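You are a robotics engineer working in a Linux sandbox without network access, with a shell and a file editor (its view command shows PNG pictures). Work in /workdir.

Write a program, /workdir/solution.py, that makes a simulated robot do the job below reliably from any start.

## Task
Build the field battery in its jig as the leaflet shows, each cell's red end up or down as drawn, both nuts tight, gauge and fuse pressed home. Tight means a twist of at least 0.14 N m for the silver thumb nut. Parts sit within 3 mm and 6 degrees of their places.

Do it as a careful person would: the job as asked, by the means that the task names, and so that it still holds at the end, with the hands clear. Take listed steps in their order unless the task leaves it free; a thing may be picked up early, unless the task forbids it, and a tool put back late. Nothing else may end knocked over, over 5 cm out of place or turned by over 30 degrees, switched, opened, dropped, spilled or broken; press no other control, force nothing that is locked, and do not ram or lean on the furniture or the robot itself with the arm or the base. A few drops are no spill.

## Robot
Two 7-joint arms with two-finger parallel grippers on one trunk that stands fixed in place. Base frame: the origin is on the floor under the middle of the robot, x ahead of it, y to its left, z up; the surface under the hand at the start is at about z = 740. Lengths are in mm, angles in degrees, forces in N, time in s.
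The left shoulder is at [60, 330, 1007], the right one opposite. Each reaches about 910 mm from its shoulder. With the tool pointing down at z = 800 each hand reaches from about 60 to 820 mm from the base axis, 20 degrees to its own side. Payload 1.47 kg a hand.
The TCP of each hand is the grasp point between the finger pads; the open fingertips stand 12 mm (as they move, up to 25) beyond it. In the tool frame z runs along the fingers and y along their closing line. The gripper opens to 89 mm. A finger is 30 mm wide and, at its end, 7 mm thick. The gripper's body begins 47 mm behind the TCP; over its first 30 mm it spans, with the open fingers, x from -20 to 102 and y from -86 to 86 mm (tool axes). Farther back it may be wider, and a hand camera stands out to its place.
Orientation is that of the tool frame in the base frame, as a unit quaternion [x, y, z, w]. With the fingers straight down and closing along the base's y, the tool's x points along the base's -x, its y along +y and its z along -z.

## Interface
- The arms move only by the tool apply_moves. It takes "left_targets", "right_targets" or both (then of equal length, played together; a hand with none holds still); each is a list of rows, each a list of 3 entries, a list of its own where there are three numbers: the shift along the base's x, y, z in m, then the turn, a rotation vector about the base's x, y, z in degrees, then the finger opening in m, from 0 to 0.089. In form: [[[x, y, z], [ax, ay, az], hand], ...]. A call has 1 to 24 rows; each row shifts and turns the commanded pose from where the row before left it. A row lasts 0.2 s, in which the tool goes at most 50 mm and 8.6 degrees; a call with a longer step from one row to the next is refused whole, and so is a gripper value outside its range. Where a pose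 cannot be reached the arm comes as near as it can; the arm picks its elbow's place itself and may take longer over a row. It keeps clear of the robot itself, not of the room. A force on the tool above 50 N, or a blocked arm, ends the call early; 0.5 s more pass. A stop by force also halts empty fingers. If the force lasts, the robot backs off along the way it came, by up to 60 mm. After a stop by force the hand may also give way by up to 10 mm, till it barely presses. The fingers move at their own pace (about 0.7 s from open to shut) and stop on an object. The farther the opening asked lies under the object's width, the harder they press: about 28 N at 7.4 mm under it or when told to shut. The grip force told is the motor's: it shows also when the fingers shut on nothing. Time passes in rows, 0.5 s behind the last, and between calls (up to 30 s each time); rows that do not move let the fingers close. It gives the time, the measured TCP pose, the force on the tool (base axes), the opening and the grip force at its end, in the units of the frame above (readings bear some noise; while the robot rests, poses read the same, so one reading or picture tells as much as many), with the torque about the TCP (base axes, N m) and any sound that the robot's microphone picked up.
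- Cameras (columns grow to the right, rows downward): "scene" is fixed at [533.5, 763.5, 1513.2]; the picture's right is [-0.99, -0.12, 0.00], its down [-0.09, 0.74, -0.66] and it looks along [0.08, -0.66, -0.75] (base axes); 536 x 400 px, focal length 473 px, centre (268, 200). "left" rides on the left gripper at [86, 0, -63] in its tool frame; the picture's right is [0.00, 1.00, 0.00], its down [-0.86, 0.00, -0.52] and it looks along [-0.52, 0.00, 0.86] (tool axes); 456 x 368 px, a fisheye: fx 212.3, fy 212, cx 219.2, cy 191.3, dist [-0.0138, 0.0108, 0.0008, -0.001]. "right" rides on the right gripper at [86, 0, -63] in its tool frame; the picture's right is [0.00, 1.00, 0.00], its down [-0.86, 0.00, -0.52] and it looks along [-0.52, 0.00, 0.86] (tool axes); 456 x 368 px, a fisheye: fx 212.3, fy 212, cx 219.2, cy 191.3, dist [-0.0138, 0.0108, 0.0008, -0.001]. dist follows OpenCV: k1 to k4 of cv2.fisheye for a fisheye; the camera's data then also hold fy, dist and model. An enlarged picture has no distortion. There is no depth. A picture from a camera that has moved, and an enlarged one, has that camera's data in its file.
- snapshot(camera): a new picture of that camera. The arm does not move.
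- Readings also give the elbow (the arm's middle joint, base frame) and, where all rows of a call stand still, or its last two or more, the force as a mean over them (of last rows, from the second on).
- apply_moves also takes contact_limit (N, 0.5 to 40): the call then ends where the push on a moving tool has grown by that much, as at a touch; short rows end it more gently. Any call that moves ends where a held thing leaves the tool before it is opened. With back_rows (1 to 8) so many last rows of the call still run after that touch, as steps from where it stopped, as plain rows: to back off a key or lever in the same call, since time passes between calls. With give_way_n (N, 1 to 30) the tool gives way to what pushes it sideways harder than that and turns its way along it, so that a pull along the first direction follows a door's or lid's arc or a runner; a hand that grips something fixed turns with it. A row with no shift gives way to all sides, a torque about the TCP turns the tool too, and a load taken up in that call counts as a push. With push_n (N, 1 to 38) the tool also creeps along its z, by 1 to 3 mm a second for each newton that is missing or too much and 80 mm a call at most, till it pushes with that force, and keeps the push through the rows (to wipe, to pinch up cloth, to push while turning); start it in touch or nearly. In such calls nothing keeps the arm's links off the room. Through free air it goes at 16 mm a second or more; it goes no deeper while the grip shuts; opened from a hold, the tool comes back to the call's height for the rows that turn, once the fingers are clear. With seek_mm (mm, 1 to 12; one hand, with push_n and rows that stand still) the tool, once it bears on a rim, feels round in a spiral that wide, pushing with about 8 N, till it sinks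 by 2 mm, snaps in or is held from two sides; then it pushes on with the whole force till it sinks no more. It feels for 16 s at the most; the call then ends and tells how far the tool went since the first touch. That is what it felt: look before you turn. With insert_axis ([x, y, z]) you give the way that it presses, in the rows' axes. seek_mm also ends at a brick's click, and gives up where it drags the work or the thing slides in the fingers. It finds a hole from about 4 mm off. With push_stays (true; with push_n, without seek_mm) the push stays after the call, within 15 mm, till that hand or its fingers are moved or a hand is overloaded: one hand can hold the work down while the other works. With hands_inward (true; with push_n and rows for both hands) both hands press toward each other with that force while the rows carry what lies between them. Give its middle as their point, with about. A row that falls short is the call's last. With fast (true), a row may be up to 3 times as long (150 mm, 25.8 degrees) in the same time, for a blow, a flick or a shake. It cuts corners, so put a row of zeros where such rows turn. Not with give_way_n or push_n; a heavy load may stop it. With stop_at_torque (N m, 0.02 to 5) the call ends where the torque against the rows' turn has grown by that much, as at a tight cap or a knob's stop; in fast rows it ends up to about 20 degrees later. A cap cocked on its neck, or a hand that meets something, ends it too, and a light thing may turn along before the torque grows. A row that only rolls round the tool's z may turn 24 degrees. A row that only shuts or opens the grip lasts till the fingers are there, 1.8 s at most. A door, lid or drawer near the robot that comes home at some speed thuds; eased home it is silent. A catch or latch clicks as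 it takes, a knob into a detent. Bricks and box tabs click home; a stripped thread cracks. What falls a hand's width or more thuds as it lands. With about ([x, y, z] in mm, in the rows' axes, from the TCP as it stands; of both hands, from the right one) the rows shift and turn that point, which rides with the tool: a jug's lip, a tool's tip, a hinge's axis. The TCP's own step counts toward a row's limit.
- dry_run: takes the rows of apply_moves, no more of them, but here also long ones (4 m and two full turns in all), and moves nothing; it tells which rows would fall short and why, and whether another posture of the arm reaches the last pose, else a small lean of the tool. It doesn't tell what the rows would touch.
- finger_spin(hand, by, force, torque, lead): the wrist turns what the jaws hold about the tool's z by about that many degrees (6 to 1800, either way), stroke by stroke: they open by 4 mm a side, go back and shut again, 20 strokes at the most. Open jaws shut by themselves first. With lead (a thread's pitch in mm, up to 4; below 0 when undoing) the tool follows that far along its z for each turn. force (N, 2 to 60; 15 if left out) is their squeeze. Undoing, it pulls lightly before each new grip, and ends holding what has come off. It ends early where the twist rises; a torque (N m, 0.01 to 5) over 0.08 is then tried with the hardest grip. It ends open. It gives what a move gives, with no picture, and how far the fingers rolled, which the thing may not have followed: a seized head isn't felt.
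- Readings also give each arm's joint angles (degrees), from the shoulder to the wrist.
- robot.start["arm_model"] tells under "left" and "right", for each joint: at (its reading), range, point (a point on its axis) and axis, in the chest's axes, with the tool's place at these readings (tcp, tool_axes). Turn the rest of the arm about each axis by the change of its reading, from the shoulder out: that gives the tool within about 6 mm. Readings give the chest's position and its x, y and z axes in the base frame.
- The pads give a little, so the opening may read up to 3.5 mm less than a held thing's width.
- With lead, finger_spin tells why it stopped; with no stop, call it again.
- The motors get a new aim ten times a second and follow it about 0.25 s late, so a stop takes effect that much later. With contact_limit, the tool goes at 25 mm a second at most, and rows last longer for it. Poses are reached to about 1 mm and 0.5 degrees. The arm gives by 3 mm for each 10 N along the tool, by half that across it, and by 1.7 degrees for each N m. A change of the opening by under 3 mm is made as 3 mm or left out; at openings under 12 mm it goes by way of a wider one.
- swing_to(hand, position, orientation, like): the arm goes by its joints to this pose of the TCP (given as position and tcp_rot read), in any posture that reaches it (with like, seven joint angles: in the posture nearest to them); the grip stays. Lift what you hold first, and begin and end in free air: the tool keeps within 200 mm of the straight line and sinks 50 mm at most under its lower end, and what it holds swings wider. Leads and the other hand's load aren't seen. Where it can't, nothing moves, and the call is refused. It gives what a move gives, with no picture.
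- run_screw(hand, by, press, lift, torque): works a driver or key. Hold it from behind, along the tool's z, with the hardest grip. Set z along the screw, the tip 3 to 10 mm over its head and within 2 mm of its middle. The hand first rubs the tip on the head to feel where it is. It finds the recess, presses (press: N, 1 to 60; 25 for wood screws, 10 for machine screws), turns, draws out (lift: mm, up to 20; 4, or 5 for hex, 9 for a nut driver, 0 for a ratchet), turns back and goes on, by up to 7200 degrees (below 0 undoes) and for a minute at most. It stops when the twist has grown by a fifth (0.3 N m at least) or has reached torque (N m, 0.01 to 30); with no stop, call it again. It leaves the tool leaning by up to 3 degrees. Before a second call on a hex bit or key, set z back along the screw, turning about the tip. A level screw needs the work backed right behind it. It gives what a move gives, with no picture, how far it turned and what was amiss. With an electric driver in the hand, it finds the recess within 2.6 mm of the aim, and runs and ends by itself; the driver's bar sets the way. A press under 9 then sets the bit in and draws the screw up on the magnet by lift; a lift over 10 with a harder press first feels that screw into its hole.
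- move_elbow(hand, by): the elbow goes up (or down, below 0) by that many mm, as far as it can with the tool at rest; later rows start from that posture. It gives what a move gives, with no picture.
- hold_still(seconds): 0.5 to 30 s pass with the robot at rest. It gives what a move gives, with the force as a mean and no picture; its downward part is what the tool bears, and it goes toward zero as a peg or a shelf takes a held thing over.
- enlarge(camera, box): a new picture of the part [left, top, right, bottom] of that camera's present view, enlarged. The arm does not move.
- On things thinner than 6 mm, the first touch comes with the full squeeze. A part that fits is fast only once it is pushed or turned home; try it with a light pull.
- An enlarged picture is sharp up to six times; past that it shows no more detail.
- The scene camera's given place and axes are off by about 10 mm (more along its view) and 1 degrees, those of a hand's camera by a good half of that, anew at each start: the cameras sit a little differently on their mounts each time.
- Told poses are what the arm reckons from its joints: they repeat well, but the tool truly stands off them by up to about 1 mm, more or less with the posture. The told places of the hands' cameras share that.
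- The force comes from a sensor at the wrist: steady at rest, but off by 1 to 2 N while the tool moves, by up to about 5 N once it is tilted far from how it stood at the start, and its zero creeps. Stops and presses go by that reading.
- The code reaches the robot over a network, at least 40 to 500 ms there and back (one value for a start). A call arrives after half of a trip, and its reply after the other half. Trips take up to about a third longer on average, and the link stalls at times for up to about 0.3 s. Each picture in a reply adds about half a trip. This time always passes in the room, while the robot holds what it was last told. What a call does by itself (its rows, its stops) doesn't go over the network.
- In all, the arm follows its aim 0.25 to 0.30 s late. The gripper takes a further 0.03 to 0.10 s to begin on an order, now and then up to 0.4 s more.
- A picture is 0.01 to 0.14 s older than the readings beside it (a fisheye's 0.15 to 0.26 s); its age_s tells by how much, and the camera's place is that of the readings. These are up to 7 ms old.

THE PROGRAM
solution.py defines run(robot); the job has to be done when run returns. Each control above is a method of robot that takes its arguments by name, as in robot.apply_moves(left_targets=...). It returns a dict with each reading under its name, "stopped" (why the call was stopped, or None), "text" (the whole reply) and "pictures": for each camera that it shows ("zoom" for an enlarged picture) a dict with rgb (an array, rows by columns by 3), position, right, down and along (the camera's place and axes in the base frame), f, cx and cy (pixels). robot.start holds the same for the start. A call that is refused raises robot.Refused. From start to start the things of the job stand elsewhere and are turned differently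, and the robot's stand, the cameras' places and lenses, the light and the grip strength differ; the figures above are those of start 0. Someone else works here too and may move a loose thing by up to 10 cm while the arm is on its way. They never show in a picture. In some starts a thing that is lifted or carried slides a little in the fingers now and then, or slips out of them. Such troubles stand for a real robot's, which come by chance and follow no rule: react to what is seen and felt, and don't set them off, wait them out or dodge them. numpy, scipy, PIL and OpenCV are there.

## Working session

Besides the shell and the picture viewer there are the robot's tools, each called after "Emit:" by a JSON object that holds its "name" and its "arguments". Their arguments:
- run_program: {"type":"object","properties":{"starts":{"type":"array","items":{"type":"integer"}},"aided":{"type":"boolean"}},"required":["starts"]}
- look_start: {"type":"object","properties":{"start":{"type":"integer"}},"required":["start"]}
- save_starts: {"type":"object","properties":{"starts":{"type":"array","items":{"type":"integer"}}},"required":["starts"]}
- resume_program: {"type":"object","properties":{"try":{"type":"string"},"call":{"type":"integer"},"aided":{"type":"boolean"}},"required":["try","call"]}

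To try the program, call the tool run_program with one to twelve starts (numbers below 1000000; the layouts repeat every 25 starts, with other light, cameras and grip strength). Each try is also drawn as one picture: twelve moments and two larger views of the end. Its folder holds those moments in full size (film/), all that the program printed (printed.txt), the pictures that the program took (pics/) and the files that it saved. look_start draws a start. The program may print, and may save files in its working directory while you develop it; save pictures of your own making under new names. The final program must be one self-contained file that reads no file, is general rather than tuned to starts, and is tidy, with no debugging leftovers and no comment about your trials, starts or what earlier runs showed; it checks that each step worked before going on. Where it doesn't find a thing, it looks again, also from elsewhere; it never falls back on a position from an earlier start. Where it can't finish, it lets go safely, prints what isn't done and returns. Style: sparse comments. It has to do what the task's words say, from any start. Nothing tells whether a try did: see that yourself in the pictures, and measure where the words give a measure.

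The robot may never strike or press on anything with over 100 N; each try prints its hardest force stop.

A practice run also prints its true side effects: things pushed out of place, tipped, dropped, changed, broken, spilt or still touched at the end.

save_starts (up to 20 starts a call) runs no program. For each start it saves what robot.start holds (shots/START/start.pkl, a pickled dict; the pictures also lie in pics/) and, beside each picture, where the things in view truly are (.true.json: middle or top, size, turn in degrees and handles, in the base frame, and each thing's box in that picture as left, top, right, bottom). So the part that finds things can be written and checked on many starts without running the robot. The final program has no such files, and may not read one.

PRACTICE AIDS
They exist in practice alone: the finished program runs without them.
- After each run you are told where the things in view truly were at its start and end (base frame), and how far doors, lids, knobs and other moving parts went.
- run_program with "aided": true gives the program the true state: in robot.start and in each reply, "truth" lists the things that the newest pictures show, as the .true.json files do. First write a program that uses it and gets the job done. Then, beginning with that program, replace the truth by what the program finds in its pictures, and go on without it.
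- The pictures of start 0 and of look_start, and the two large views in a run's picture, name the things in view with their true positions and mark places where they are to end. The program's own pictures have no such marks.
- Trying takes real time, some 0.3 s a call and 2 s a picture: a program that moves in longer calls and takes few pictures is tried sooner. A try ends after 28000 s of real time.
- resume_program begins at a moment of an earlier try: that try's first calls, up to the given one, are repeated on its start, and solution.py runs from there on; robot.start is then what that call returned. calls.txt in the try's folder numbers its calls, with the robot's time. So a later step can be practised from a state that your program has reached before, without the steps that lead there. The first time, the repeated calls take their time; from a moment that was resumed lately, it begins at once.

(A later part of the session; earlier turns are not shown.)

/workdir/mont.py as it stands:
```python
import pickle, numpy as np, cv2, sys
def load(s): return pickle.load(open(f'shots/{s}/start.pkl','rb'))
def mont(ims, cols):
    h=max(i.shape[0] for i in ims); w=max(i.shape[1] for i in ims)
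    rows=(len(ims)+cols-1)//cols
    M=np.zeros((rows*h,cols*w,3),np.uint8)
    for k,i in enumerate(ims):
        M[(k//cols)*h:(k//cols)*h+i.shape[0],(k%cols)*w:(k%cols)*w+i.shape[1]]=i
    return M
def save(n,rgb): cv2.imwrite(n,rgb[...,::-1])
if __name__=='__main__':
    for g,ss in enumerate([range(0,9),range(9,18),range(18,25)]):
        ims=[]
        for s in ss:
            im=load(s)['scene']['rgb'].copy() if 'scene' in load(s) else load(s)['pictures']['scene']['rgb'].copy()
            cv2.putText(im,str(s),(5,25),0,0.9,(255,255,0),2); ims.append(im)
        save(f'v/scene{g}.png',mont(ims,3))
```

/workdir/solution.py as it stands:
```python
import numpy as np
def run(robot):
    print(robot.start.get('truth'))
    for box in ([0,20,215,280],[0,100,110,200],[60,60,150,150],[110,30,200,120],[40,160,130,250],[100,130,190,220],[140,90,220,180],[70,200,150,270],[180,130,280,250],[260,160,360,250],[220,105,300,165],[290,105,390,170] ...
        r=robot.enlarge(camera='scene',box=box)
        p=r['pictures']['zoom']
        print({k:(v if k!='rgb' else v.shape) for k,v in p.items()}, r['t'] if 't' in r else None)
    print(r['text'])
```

View /workdir/v/z.png

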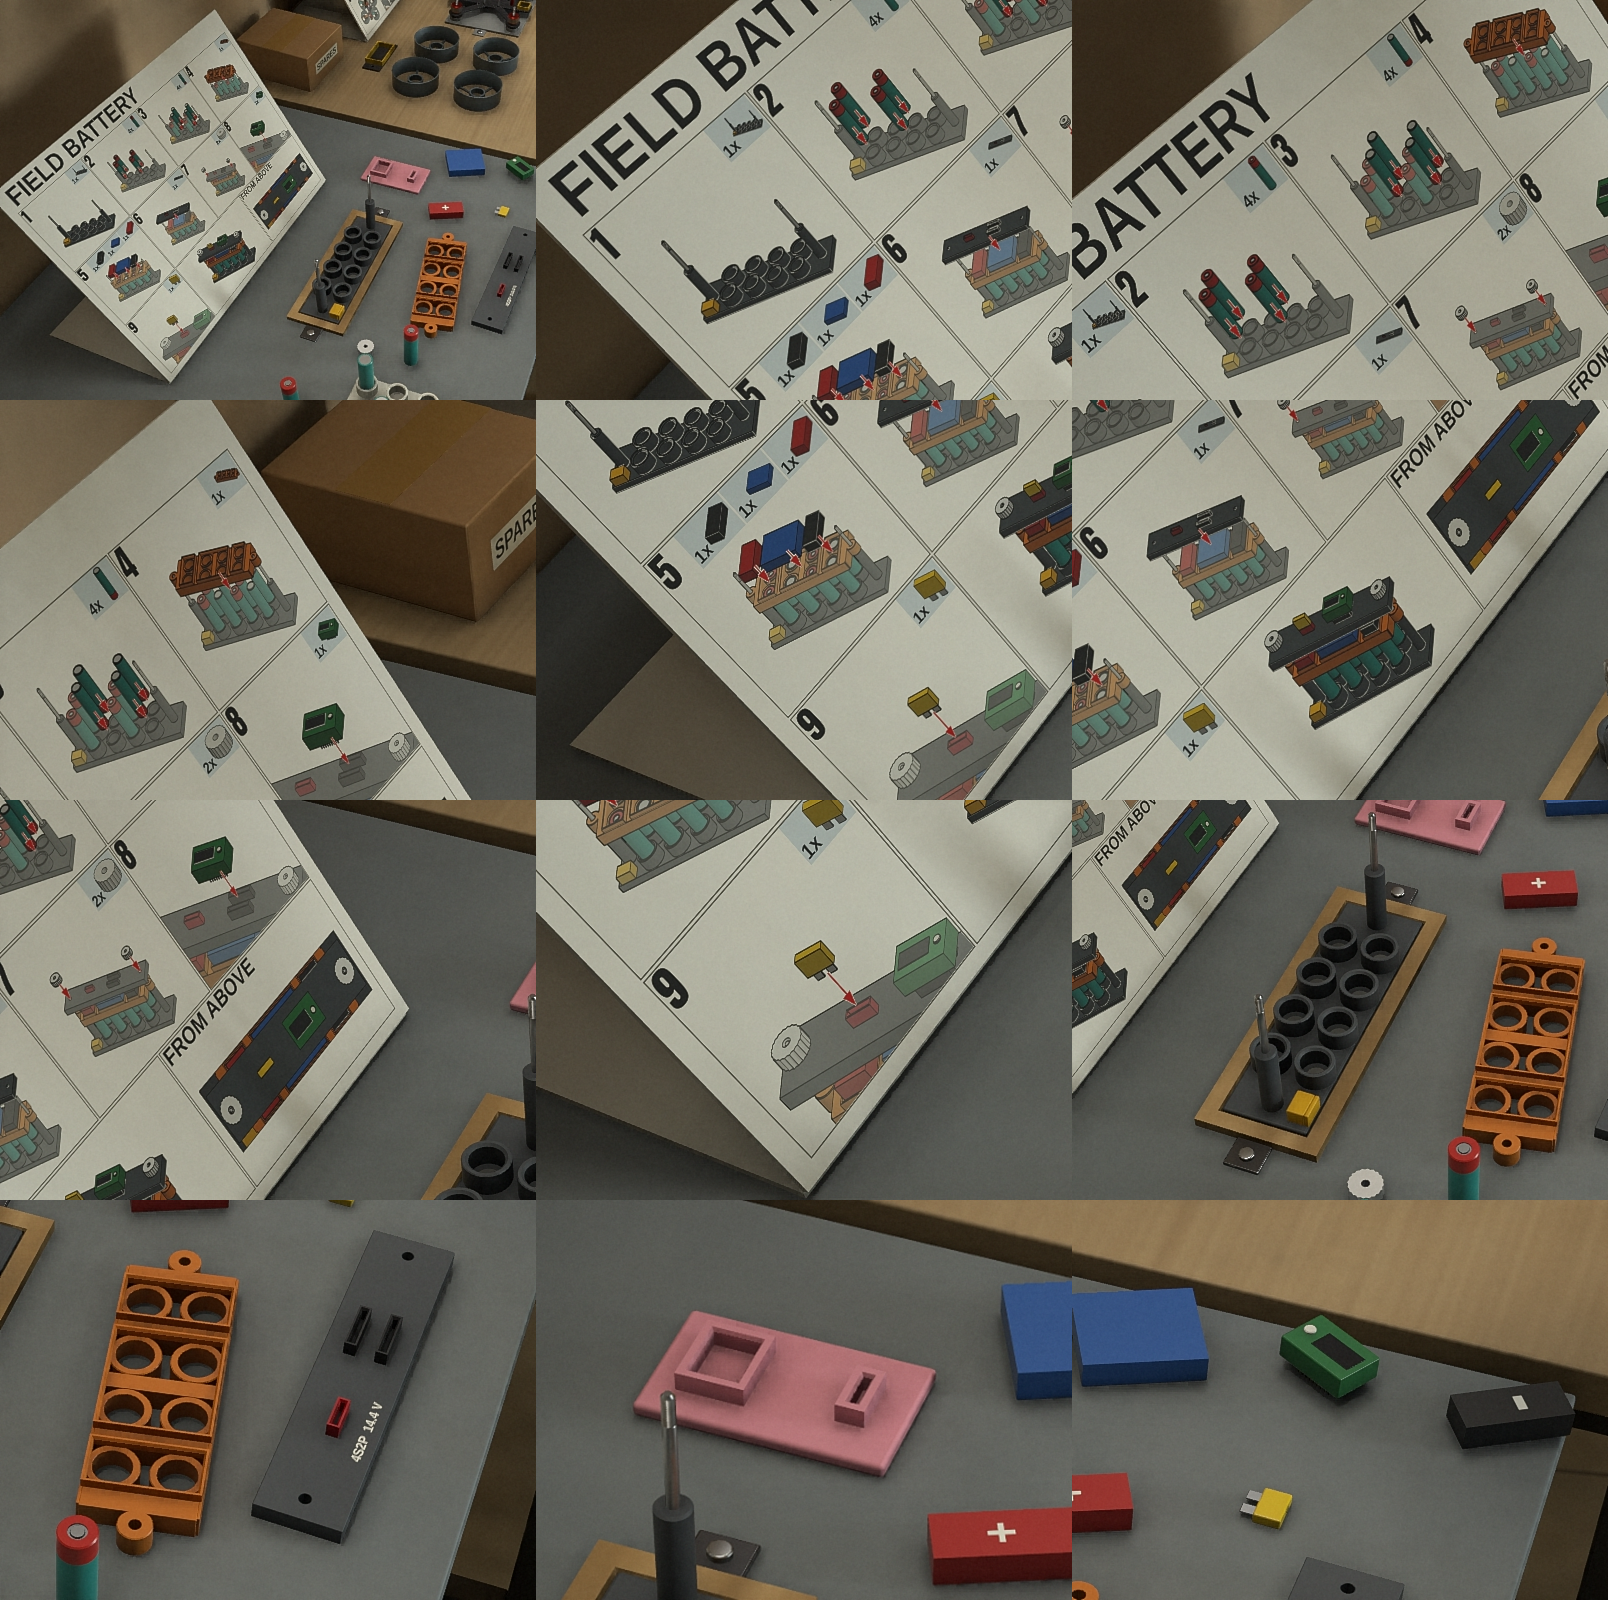

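View /workdir/runs/004_start0/film.png

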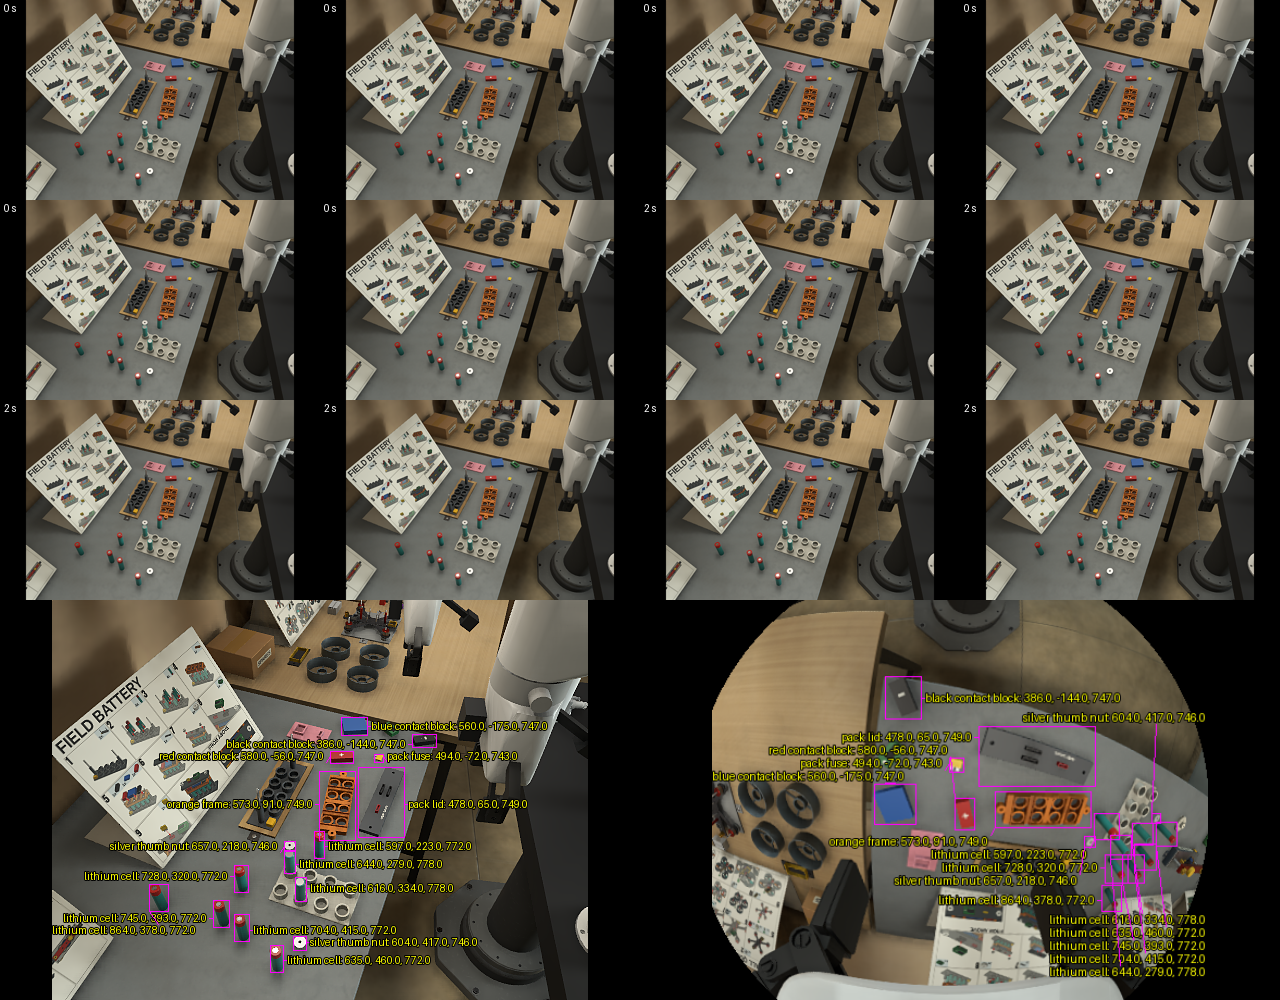

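```bash
cd /workdir; cat > lib0.py <<'E'
import numpy as np, cv2, pickle, time
from scipy.spatial.transform import Rotation as Rot
def rv(v): return Rot.from_rotvec(np.radians(v)).as_matrix()
def logr(R): return np.degrees(Rot.from_matrix(R).as_rotvec())
DOWN=np.diag([-1.,1,-1])
def pose(yaw=0,pitch=0): return rv([0,0,yaw])@rv([0,-pitch,0])@DOWN
def ray(p,uv):
    uv=np.asarray(uv,float)
    x=(uv[...,0]-p['cx'])/p['f']; y=(uv[...,1]-p['cy'])/p.get('fy',p['f'])
    if p.get('model')=='fisheye':
        rd=np.hypot(x,y); th=rd.copy(); k=p['dist']
        for _ in range(6): th=rd/(1+k[0]*th**2+k[1]*th**4+k[2]*th**6+k[3]*th**8)
        s=np.sin(th)/np.maximum(rd,1e-9); d=np.stack([x*s,y*s,np.cos(th)],-1)
    else: d=np.stack([x,y,np.ones_like(x)],-1)
    return d@np.array([p['right'],p['down'],p['along']])
def onz(p,uv,z):
    d=ray(p,uv); c=np.array(p['position']); return c+d*((z-c[2])/d[...,2:3])
def proj(p,P):
    q=(np.asarray(P,float)-p['position'])@np.array([p['right'],p['down'],p['along']]).T
    if p.get('model')=='fisheye':
        r=np.hypot(q[...,0],q[...,1]); th=np.arctan2(r,q[...,2]); k=p['dist']
        s=th*(1+k[0]*th**2+k[1]*th**4+k[2]*th**6+k[3]*th**8)/np.maximum(r,1e-9)
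    else: s=1/q[...,2]
    return np.stack([p['cx']+p['f']*q[...,0]*s,p['cy']+p.get('fy',p['f'])*q[...,1]*s],-1)
class B:
    def __init__(s,robot):
        s.r=robot; s.last=robot.start; s.pic=dict(robot.start['pictures']); s.g={'left':.089,'right':.089}; s.log=[]
    def pos(s,h): return np.array(s.last[h+'_position'])
    def rot(s,h): return Rot.from_quat(s.last[h+'_tcp_rot']).as_matrix()
    def take(s,r):
        if 'left_position' in r: s.last=r
        s.pic.update(r.get('pictures',{})); return r
    def go(s,h,p,R=None,g=None,**k):
        if g is not None: s.g[h]=g/1000
        d=np.array(p,float)-s.pos(h); w=logr(R@s.rot(h).T) if R is not None else np.zeros(3)
        n=int(max(1,np.ceil(np.linalg.norm(d)/40),np.ceil(np.linalg.norm(w)/8)))
        rows=[[(d/n/1000).tolist(),(w/n).tolist(),s.g[h]]]*n+[[[0,0,0],[0,0,0],s.g[h]]]
        for i in range(0,len(rows),24):
            t=time.time(); r=s.take(s.r.apply_moves(**{h+'_targets':rows[i:i+24]},**k))
            print('go',h,np.round(p,1),'->',r[h+'_position'],r['stopped'],list(r['pictures']),r[h+'_joint angles'],round(time.time()-t,2))
        return r
    def zoom(s,cam,P,half,tag=''):
        uv=proj(s.pic[cam],P)
        r=s.r.enlarge(camera=cam,box=[int(uv[0]-half),int(uv[1]-half*.8),int(uv[0]+half),int(uv[1]+half*.8)])
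        z=r['pictures']['zoom']; print('zoom',tag,np.round(uv),{k:v for k,v in z.items() if k!='rgb'})
        s.log.append((tag,cam,z,{k:v for k,v in s.last.items() if k not in('pictures',)},{k:v for k,v in s.pic[cam].items() if k!='rgb'}))
        return z
    def dump(s): pickle.dump(s.log,open('log.pkl','wb'))
E
python3 - <<'E'
from lib0 import *
from mont import load
p=load(0)['pictures']['scene']
print(onz(p,[[224,197],[256,132],[339,129],[262,296],[110,267],[212,140],[573,0]],np.array(745.)))
E
cat > probe.py <<'E'
def run(robot):
    b=B(robot)
    r=b.go('right',[456,-200,1012])
    print(r['text'])
    r=b.go('left',[640,130,930],pose(0,0))
    for P,h in (([680,110,760],90),([680,160,760],45),([680,60,760],45),([573,91,750],90),([478,65,750],90)):
        b.zoom('left',P,h)
    r=robot.dry_run(left_targets=[[[0.2,0,-0.1],[0,0,0],0.05]])
    print(r)
    r=b.go('left',[640,130,950],pose(0,45))
    for P,h in (([830,110,850],120),([830,200,900],50),([830,100,900],50),([830,0,900],50),([800,200,820],50),([800,100,820],50),([800,0,820],50)):
        b.zoom('left',P,h)
    print(robot.snapshot(camera='left')['text'])
    b.dump()
E
cat lib0.py probe.py > solution.py
```

```text
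[[ 710.21154116   90.20969978  745.        ]
 [ 670.13760307 -133.19211795  745.        ]
 [ 465.46931632 -169.08650795  745.        ]
 [ 596.9829081   323.06570476  745.        ]
 [ 895.90950136  294.840344    745.        ]
 [ 772.88718707  -90.83639089  745.        ]
 [-327.26164961 -957.64564267  745.        ]]
```

Emit:
{"name": "run_program", "arguments": {"starts": [0]}}

```text
start 0: the program crashed; ended at 8 s after 10 calls; force stops 0; side effects: none; picture: runs/005_start0/film.png
truly, at the start (base frame, mm): lithium cell middle [728.0, 320.0, 772.0], turned -81.0 degrees; lithium cell middle [597.0, 223.0, 772.0], turned -92.0 degrees; lithium cell middle [616.0, 334.0, 778.0], turned -103.0 degrees; lithium cell middle [635.0, 460.0, 772.0], turned 95.0 degrees; lithium cell middle [745.0, 393.0, 772.0], turned 82.0 degrees; lithium cell middle [704.0, 415.0, 772.0], turned 4.0 degrees; lithium cell middle [864.0, 378.0, 772.0], turned 31.0 degrees; lithium cell middle [644.0, 279.0, 778.0], turned -103.0 degrees; orange frame middle [573.0, 91.0, 749.0], turned 88.0 degrees; red contact block middle [580.0, -56.0, 747.0], turned -78.0 degrees; blue contact block middle [560.0, -175.0, 747.0], turned -167.0 degrees; black contact block middle [386.0, -144.0, 747.0], turned 109.0 degrees; pack lid middle [478.0, 65.0, 749.0], turned -104.0 degrees; silver thumb nut middle [657.0, 218.0, 746.0], turned 39.0 degrees; silver thumb nut middle [604.0, 417.0, 746.0], turned -116.0 degrees; pack fuse middle [494.0, -72.0, 743.0], turned -104.0 degrees
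truly, at the end (base frame, mm): lithium cell middle [728.0, 320.0, 772.0], turned -81.0 degrees; lithium cell middle [597.0, 223.0, 772.0], turned -92.0 degrees; lithium cell middle [616.0, 334.0, 778.0], turned -103.0 degrees; lithium cell middle [635.0, 460.0, 772.0], turned 95.0 degrees; lithium cell middle [745.0, 393.0, 772.0], turned 82.0 degrees; lithium cell middle [704.0, 415.0, 772.0], turned 4.0 degrees; lithium cell middle [864.0, 378.0, 772.0], turned 31.0 degrees; lithium cell middle [644.0, 279.0, 778.0], turned -103.0 degrees; orange frame middle [573.0, 91.0, 749.0], turned 88.0 degrees; red contact block middle [580.0, -56.0, 747.0], turned -78.0 degrees; blue contact block middle [560.0, -175.0, 747.0], turned -167.0 degrees; black contact block middle [386.0, -144.0, 747.0], turned 109.0 degrees; pack lid middle [478.0, 65.0, 749.0], turned -104.0 degrees; silver thumb nut middle [657.0, 218.0, 746.0], turned 39.0 degrees; silver thumb nut middle [604.0, 417.0, 746.0], turned -116.0 degrees; pack fuse middle [494.0, -72.0, 743.0], turned -104.0 degrees
ne [] [49.4, 36.6, -42.5, 81.7, 25.1, 71.4, -175.5] 2.38
zoom  [138. 240.] {'position': array([554.7, 130.9, 993.4]), 'right': array([ 0.0012,  1.    , -0.0015]), 'down': array([ 8.558e-01, -2.000e-04,  5.174e-01]), 'along': array([ 0.5174, -0.0019, -0.8558]), 'f': 352.7, 'cx': 439.3, 'cy': 98.0, 'age_s': 0.23}
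zoom  [155. 241.] {'position': array([554.6, 131. , 993.2]), 'right': array([ 0.0012,  1.    , -0.0016]), 'down': array([ 8.559e-01, -2.000e-04,  5.173e-01]), 'along': array([ 0.5173, -0.0019, -0.8559]), 'f': 884.1, 'cx': 535.9, 'cy': -11.3, 'age_s': 0.209}
zoom  [122. 239.] {'position': array([554.6, 131. , 993.3]), 'right': array([ 0.0012,  1.    , -0.0019]), 'down': array([ 0.8557, -0.    ,  0.5175]), 'along': array([ 0.5175, -0.0022, -0.8557]), 'f': 756.6, 'cx': 646.1, 'cy': 15.9, 'age_s': 0.222}
zoom  [124. 206.] {'position': array([554.6, 131.1, 993.3]), 'right': array([ 0.0011,  1.    , -0.002 ]), 'down': array([8.557e-01, 1.000e-04, 5.176e-01]), 'along': array([ 0.5176, -0.0022, -0.8557]), 'f': 351.5, 'cx': 466.0, 'cy': 187.4, 'age_s': 0.235}
zoom  [105. 173.] {'position': array([554.6, 131.1, 993.4]), 'right': array([ 0.001 ,  1.    , -0.0021]), 'down': array([8.557e-01, 2.000e-04, 5.176e-01]), 'along': array([ 0.5176, -0.0023, -0.8556]), 'f': 303.9, 'cx': 490.7, 'cy': 278.9, 'age_s': 0.224}
{'stopped': None, 'text': 'left hand would fall short: row 1 (row 1: the arm is stretched; short by 105.0 mm and 0.0 degrees; no clear posture reaches the last pose from here)', 'left hand would fall short': 'row 1 (row 1: the arm is stretched; short by 105.0 mm and 0.0 degrees; no clear posture reaches the last pose from here)', 'pictures': {}}
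go left [640 130 950] -> [639.5, 129.7, 950.1] None [] [80.9, 21.9, -62.1, 127.2, -2.7, 0.9, -149.5] 2.02
Traceback (most recent call last):
  File "solution.py", line 60, in run
    b.zoom('left',P,h)
    ~~~~~~^^^^^^^^^^^^
  File "solution.py", line 44, in zoom
    r=s.r.enlarge(camera=cam,box=[int(uv[0]-half),int(uv[1]-half*.8),int(uv[0]+half),int(uv[1]+half*.8)])
Refused: 392 is not a number from 0 to 368
```

```bash
cd /workdir; d=$(ls -d runs/* | tail -1); echo $d; cat $d/printed.txt | cut -c1-420; ls $d $d/pics
```

```text
runs/005_start0
go right [ 456 -200 1012] -> [455.1, -200.6, 1012.5] None [] [20.4, -11.8, -2.1, 122.0, -0.4, 69.7, -161.6] 1.47
t: 1.4
left_position: [371.0, 331.5, 1090.1]
left_tcp_rot: [0.0, 1.0, -0.001, 0.001]
left_wrist_force: [0.1, 0.1, 0.2]
left_moment: [-0.01, 0.02, 0.0]
left_gripper_width: 88.8
left_grasp_force: 0.1
left_joint angles: [52.9, -43.0, -34.4, 124.9, -22.7, 92.3, -154.8]
left_elbow: [-18.1, 482.0, 1251.0]
right_position: [455.1, -200.6, 1012.5]
right_tcp_rot: [0.0, 1.0, 0.001, 0.0]
right_wrist_force: [-0.1, 0.1, -0.1]
right_moment: [-0.01, 0.0, 0.0]
right_gripper_width: 88.8
right_grasp_force: 0.0
right_joint angles: [20.4, -11.8, -2.1, 122.0, -0.4, 69.7, -161.6]
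right_elbow: [52.0, -335.1, 1305.1]
right joints allow a turn about the tool's z of: [340.0, -10.0]
chest position: [0.1, 0.1, 1006.8]
chest axes: [[1.0, -0.0001, 0.0], [0.0001, 1.0, 0.0], [0.0, 0.0, 1.0]]
go left [640 130 930] -> [639.9, 130.6, 929.5] None [] [49.4, 36.6, -42.5, 81.7, 25.1, 71.4, -175.5] 2.38
zoom  [138. 240.] {'position': array([554.7, 130.9, 993.4]), 'right': array([ 0.0012,  1.    , -0.0015]), 'down': array([ 8.558e-01, -2.000e-04,  5.174e-01]), 'along': array([ 0.5174, -0.0019, -0.8558]), 'f': 352.7, 'cx': 439.3, 'cy': 98.0, 'age_s': 0.23}
zoom  [155. 241.] {'position': array([554.6, 131. , 993.2]), 'right': array([ 0.0012,  1.    , -0.0016]), 'down': array([ 8.559e-01, -2.000e-04,  5.173e-01]), 'along': array([ 0.5173, -0.0019, -0.8559]), 'f': 884.1, 'cx': 535.9, 'cy': -11.3, 'age_s': 0.209}
zoom  [122. 239.] {'position': array([554.6, 131. , 993.3]), 'right': array([ 0.0012,  1.    , -0.0019]), 'down': array([ 0.8557, -0.    ,  0.5175]), 'along': array([ 0.5175, -0.0022, -0.8557]), 'f': 756.6, 'cx': 646.1, 'cy': 15.9, 'age_s': 0.222}
zoom  [124. 206.] {'position': array([554.6, 131.1, 993.3]), 'right': array([ 0.0011,  1.    , -0.002 ]), 'down': array([8.557e-01, 1.000e-04, 5.176e-01]), 'along': array([ 0.5176, -0.0022, -0.8557]), 'f': 351.5, 'cx': 466.0, 'cy': 187.4, 'age_s': 0.235}
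zoom  [105. 173.] {'position': array([554.6, 131.1, 993.4]), 'right': array([ 0.001 ,  1.    , -0.0021]), 'down': array([8.557e-01, 2.000e-04, 5.176e-01]), 'along': array([ 0.5176, -0.0023, -0.8556]), 'f': 303.9, 'cx': 490.7, 'cy': 278.9, 'age_s': 0.224}
{'stopped': None, 'text': 'left hand would fall short: row 1 (row 1: the arm is stretched; short by 105.0 mm and 0.0 degrees; no clear posture reaches the last pose from here)', 'left hand would fall short': 'row 1 (row 1: the arm is stretched; short by 105.0 mm and 0.0 degrees; no clear posture reaches the last pose from here)', 'pictures': {}}
go left [640 130 950] -> [639.5, 129.7, 950.1] None [] [80.9, 21.9, -62.1, 127.2, -2.7, 0.9, -149.5] 2.02
Traceback (most recent call last):
  File "solution.py", line 60, in run
    b.zoom('left',P,h)
    ~~~~~~^^^^^^^^^^^^
  File "solution.py", line 44, in zoom
    r=s.r.enlarge(camera=cam,box=[int(uv[0]-half),int(uv[1]-half*.8),int(uv[0]+half),int(uv[1]+half*.8)])
Refused: 392 is not a number from 0 to 368
runs/005_start0:
calls.txt
film
film.png
pics
printed.txt
solution.py

runs/005_start0/pics:
000_left.json
000_left.png
000_right.json
000_right.png
000_scene.json
000_scene.png
003_zoom.json
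003_zoom.png
004_zoom.json
004_zoom.png
005_zoom.json
005_zoom.png
006_zoom.json
006_zoom.png
007_zoom.json
007_zoom.png
```

```bash
cd /workdir; python3 - <<'E'
s=open('lib0.py').read()
s=s.replace("""        uv=proj(s.pic[cam],P)
        r=s.r.enlarge(camera=cam,box=[int(uv[0]-half),int(uv[1]-half*.8),int(uv[0]+half),int(uv[1]+half*.8)])
        z=r['pictures']['zoom']; print('zoom',tag,np.round(uv),{k:v for k,v in z.items() if k!='rgb'})
""","""        uv=proj(s.cam(cam),P); H,W=s.pic[cam]['rgb'].shape[:2]
        box=[int(np.clip(v,0,m)) for v,m in zip([uv[0]-half,uv[1]-half*.8,uv[0]+half,uv[1]+half*.8],[W,H,W,H])]
        r=s.r.enlarge(camera=cam,box=box)
        z=r['pictures']['zoom']; print('zoom',tag,box,z['f'],z['cx'],z['cy'],z['along'],z['rgb'].shape)
""")
s=s.replace("    def dump(s)","""    def cam(s,c):
        p=dict(s.r.start['pictures'][c])
        if c!='scene':
            R0=Rot.from_quat(s.r.start[c+'_tcp_rot']).as_matrix(); M=s.rot(c)@R0.T
            p['position']=s.pos(c)+M@(p['position']-np.array(s.r.start[c+'_position']))
            for k in('right','down','along'): p[k]=M@p[k]
        return p
    def snap(s,c,tag=''):
        z=s.r.snapshot(camera=c)['pictures'][c]; s.log.append((tag,c,z,{k:v for k,v in s.last.items() if k not in('pictures',)},None)); return z
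    def dump(s)""")
open('lib0.py','w').write(s)
E
cat > probe.py <<'E'
def run(robot):
    b=B(robot)
    r=b.go('right',[456,-200,1012])
    r=b.go('left',[640,130,930],pose(0,0))
    b.snap('left')
    for P,h in (([700,100,760],100),([705,150,760],45),([690,50,760],45),([573,91,750],100),([478,65,750],100)):
        b.zoom('left',P,h)
    r=b.go('left',[660,130,950],pose(0,30))
    b.snap('left')
    for P,h in (([870,100,850],140),([910,200,900],50),([880,100,900],50),([860,0,900],50),([870,200,820],50),([840,100,820],50),([820,0,820],50)):
        b.zoom('left',P,h)
    b.dump()
E
cat lib0.py probe.py > solution.py
cat > show.py <<'E'
import sys,glob
from mont import *
d=sorted(glob.glob('runs/*'))[-1] if len(sys.argv)<2 or sys.argv[1]=='-' else glob.glob(f'runs/{sys.argv[1]}*')[0]
fs=[f for f in sorted(glob.glob(d+'/pics/*.png')) if '/000_' not in f]
a=int(sys.argv[2]) if len(sys.argv)>2 else 0; b=int(sys.argv[3]) if len(sys.argv)>3 else a+16
ims=[]
for f in fs[a:b]:
    im=cv2.imread(f)[...,::-1].copy(); cv2.putText(im,f.split('/')[-1][:-4],(3,14),0,0.5,(255,255,0),1); ims.append(im)
print(d,len(fs))
save('v/z.png',mont(ims,int(sys.argv[4]) if len(sys.argv)>4 else 4))
E
```

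```text
(no output)
```

Emit:
{"name": "run_program", "arguments": {"starts": [0], "aided": true}}

```text
start 0: the program ran to its end; ended at 8 s after 17 calls; force stops 0; side effects: none; picture: runs/006_start0/film.png
truly, at the start (base frame, mm): lithium cell middle [728.0, 320.0, 772.0], turned -81.0 degrees; lithium cell middle [597.0, 223.0, 772.0], turned -92.0 degrees; lithium cell middle [616.0, 334.0, 778.0], turned -103.0 degrees; lithium cell middle [635.0, 460.0, 772.0], turned 95.0 degrees; lithium cell middle [745.0, 393.0, 772.0], turned 82.0 degrees; lithium cell middle [704.0, 415.0, 772.0], turned 4.0 degrees; lithium cell middle [864.0, 378.0, 772.0], turned 31.0 degrees; lithium cell middle [644.0, 279.0, 778.0], turned -103.0 degrees; orange frame middle [573.0, 91.0, 749.0], turned 88.0 degrees; red contact block middle [580.0, -56.0, 747.0], turned -78.0 degrees; blue contact block middle [560.0, -175.0, 747.0], turned -167.0 degrees; black contact block middle [386.0, -144.0, 747.0], turned 109.0 degrees; pack lid middle [478.0, 65.0, 749.0], turned -104.0 degrees; silver thumb nut middle [657.0, 218.0, 746.0], turned 39.0 degrees; silver thumb nut middle [604.0, 417.0, 746.0], turned -116.0 degrees; pack fuse middle [494.0, -72.0, 743.0], turned -104.0 degrees
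truly, at the end (base frame, mm): lithium cell middle [728.0, 320.0, 772.0], turned -81.0 degrees; lithium cell middle [597.0, 223.0, 772.0], turned -92.0 degrees; lithium cell middle [616.0, 334.0, 778.0], turned -103.0 degrees; lithium cell middle [635.0, 460.0, 772.0], turned 95.0 degrees; lithium cell middle [745.0, 393.0, 772.0], turned 82.0 degrees; lithium cell middle [704.0, 415.0, 772.0], turned 4.0 degrees; lithium cell middle [864.0, 378.0, 772.0], turned 31.0 degrees; lithium cell middle [644.0, 279.0, 778.0], turned -103.0 degrees; orange frame middle [573.0, 91.0, 749.0], turned 88.0 degrees; red contact block middle [580.0, -56.0, 747.0], turned -78.0 degrees; blue contact block middle [560.0, -175.0, 747.0], turned -167.0 degrees; black contact block middle [386.0, -144.0, 747.0], turned 109.0 degrees; pack lid middle [478.0, 65.0, 749.0], turned -104.0 degrees; silver thumb nut middle [657.0, 218.0, 746.0], turned 39.0 degrees; silver thumb nut middle [604.0, 417.0, 746.0], turned -116.0 degrees; pack fuse middle [494.0, -72.0, 743.0], turned -104.0 degrees
go right [ 456 -200 1012] -> [455.6, -200.7, 1012.6] None [] [20.4, -11.8, -2.2, 121.9, -0.4, 69.8, -161.6] 1.76
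go left [640 130 930] -> [640.2, 130.4, 929.7] None [] [49.4, 36.6, -42.5, 81.6, 25.1, 71.5, -175.5] 3.33
zoom  [95, 114, 295, 274] 412.5 292.4 220.7 [ 0.5171 -0.0018 -0.8559] (456, 456, 3)
zoom  [189, 161, 279, 233] 1037.9 150.8 198.1 [ 0.5173 -0.002  -0.8558] (456, 456, 3)
zoom  [112, 152, 202, 224] 948.7 533.0 244.5 [ 0.5174 -0.0021 -0.8557] (456, 456, 3)
zoom  [83, 13, 283, 173] 303.0 328.1 456.2 [ 0.5175 -0.0021 -0.8557] (456, 456, 3)
zoom  [58, 0, 258, 96] 189.4 406.0 406.0 [ 0.5175 -0.0022 -0.8556] (456, 456, 3)
go left [660 130 950] -> [659.5, 129.7, 950.6] None [] [61.7, 21.1, -44.3, 111.5, 7.8, 25.0, -163.1] 2.19
zoom  [60, 113, 340, 337] 228.3 274.0 158.4 [ 8.757e-01 -2.000e-04 -4.827e-01] (456, 456, 3)
zoom  [210, 220, 310, 300] 820.3 39.3 -77.7 [ 8.757e-01 -1.000e-04 -4.829e-01] (456, 456, 3)
zoom  [150, 217, 250, 297] 855.5 318.8 -68.2 [ 8.756e-01 -1.000e-04 -4.830e-01] (456, 456, 3)
zoom  [84, 211, 184, 291] 699.4 573.5 -17.0 [ 8.756e-01 -1.000e-04 -4.830e-01] (456, 456, 3)
zoom  [211, 168, 311, 248] 885.1 34.7 150.1 [ 8.756e-01 -1.000e-04 -4.830e-01] (456, 456, 3)
zoom  [149, 160, 249, 240] 921.5 323.0 186.9 [ 8.756e-01 -1.000e-04 -4.830e-01] (456, 456, 3)
zoom  [83, 153, 183, 233] 771.6 589.0 220.2 [ 8.756e-01 -1.000e-04 -4.830e-01] (456, 456, 3)
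```

```bash
cd /workdir; python3 show.py
```

```text
runs/006_start0 14
```

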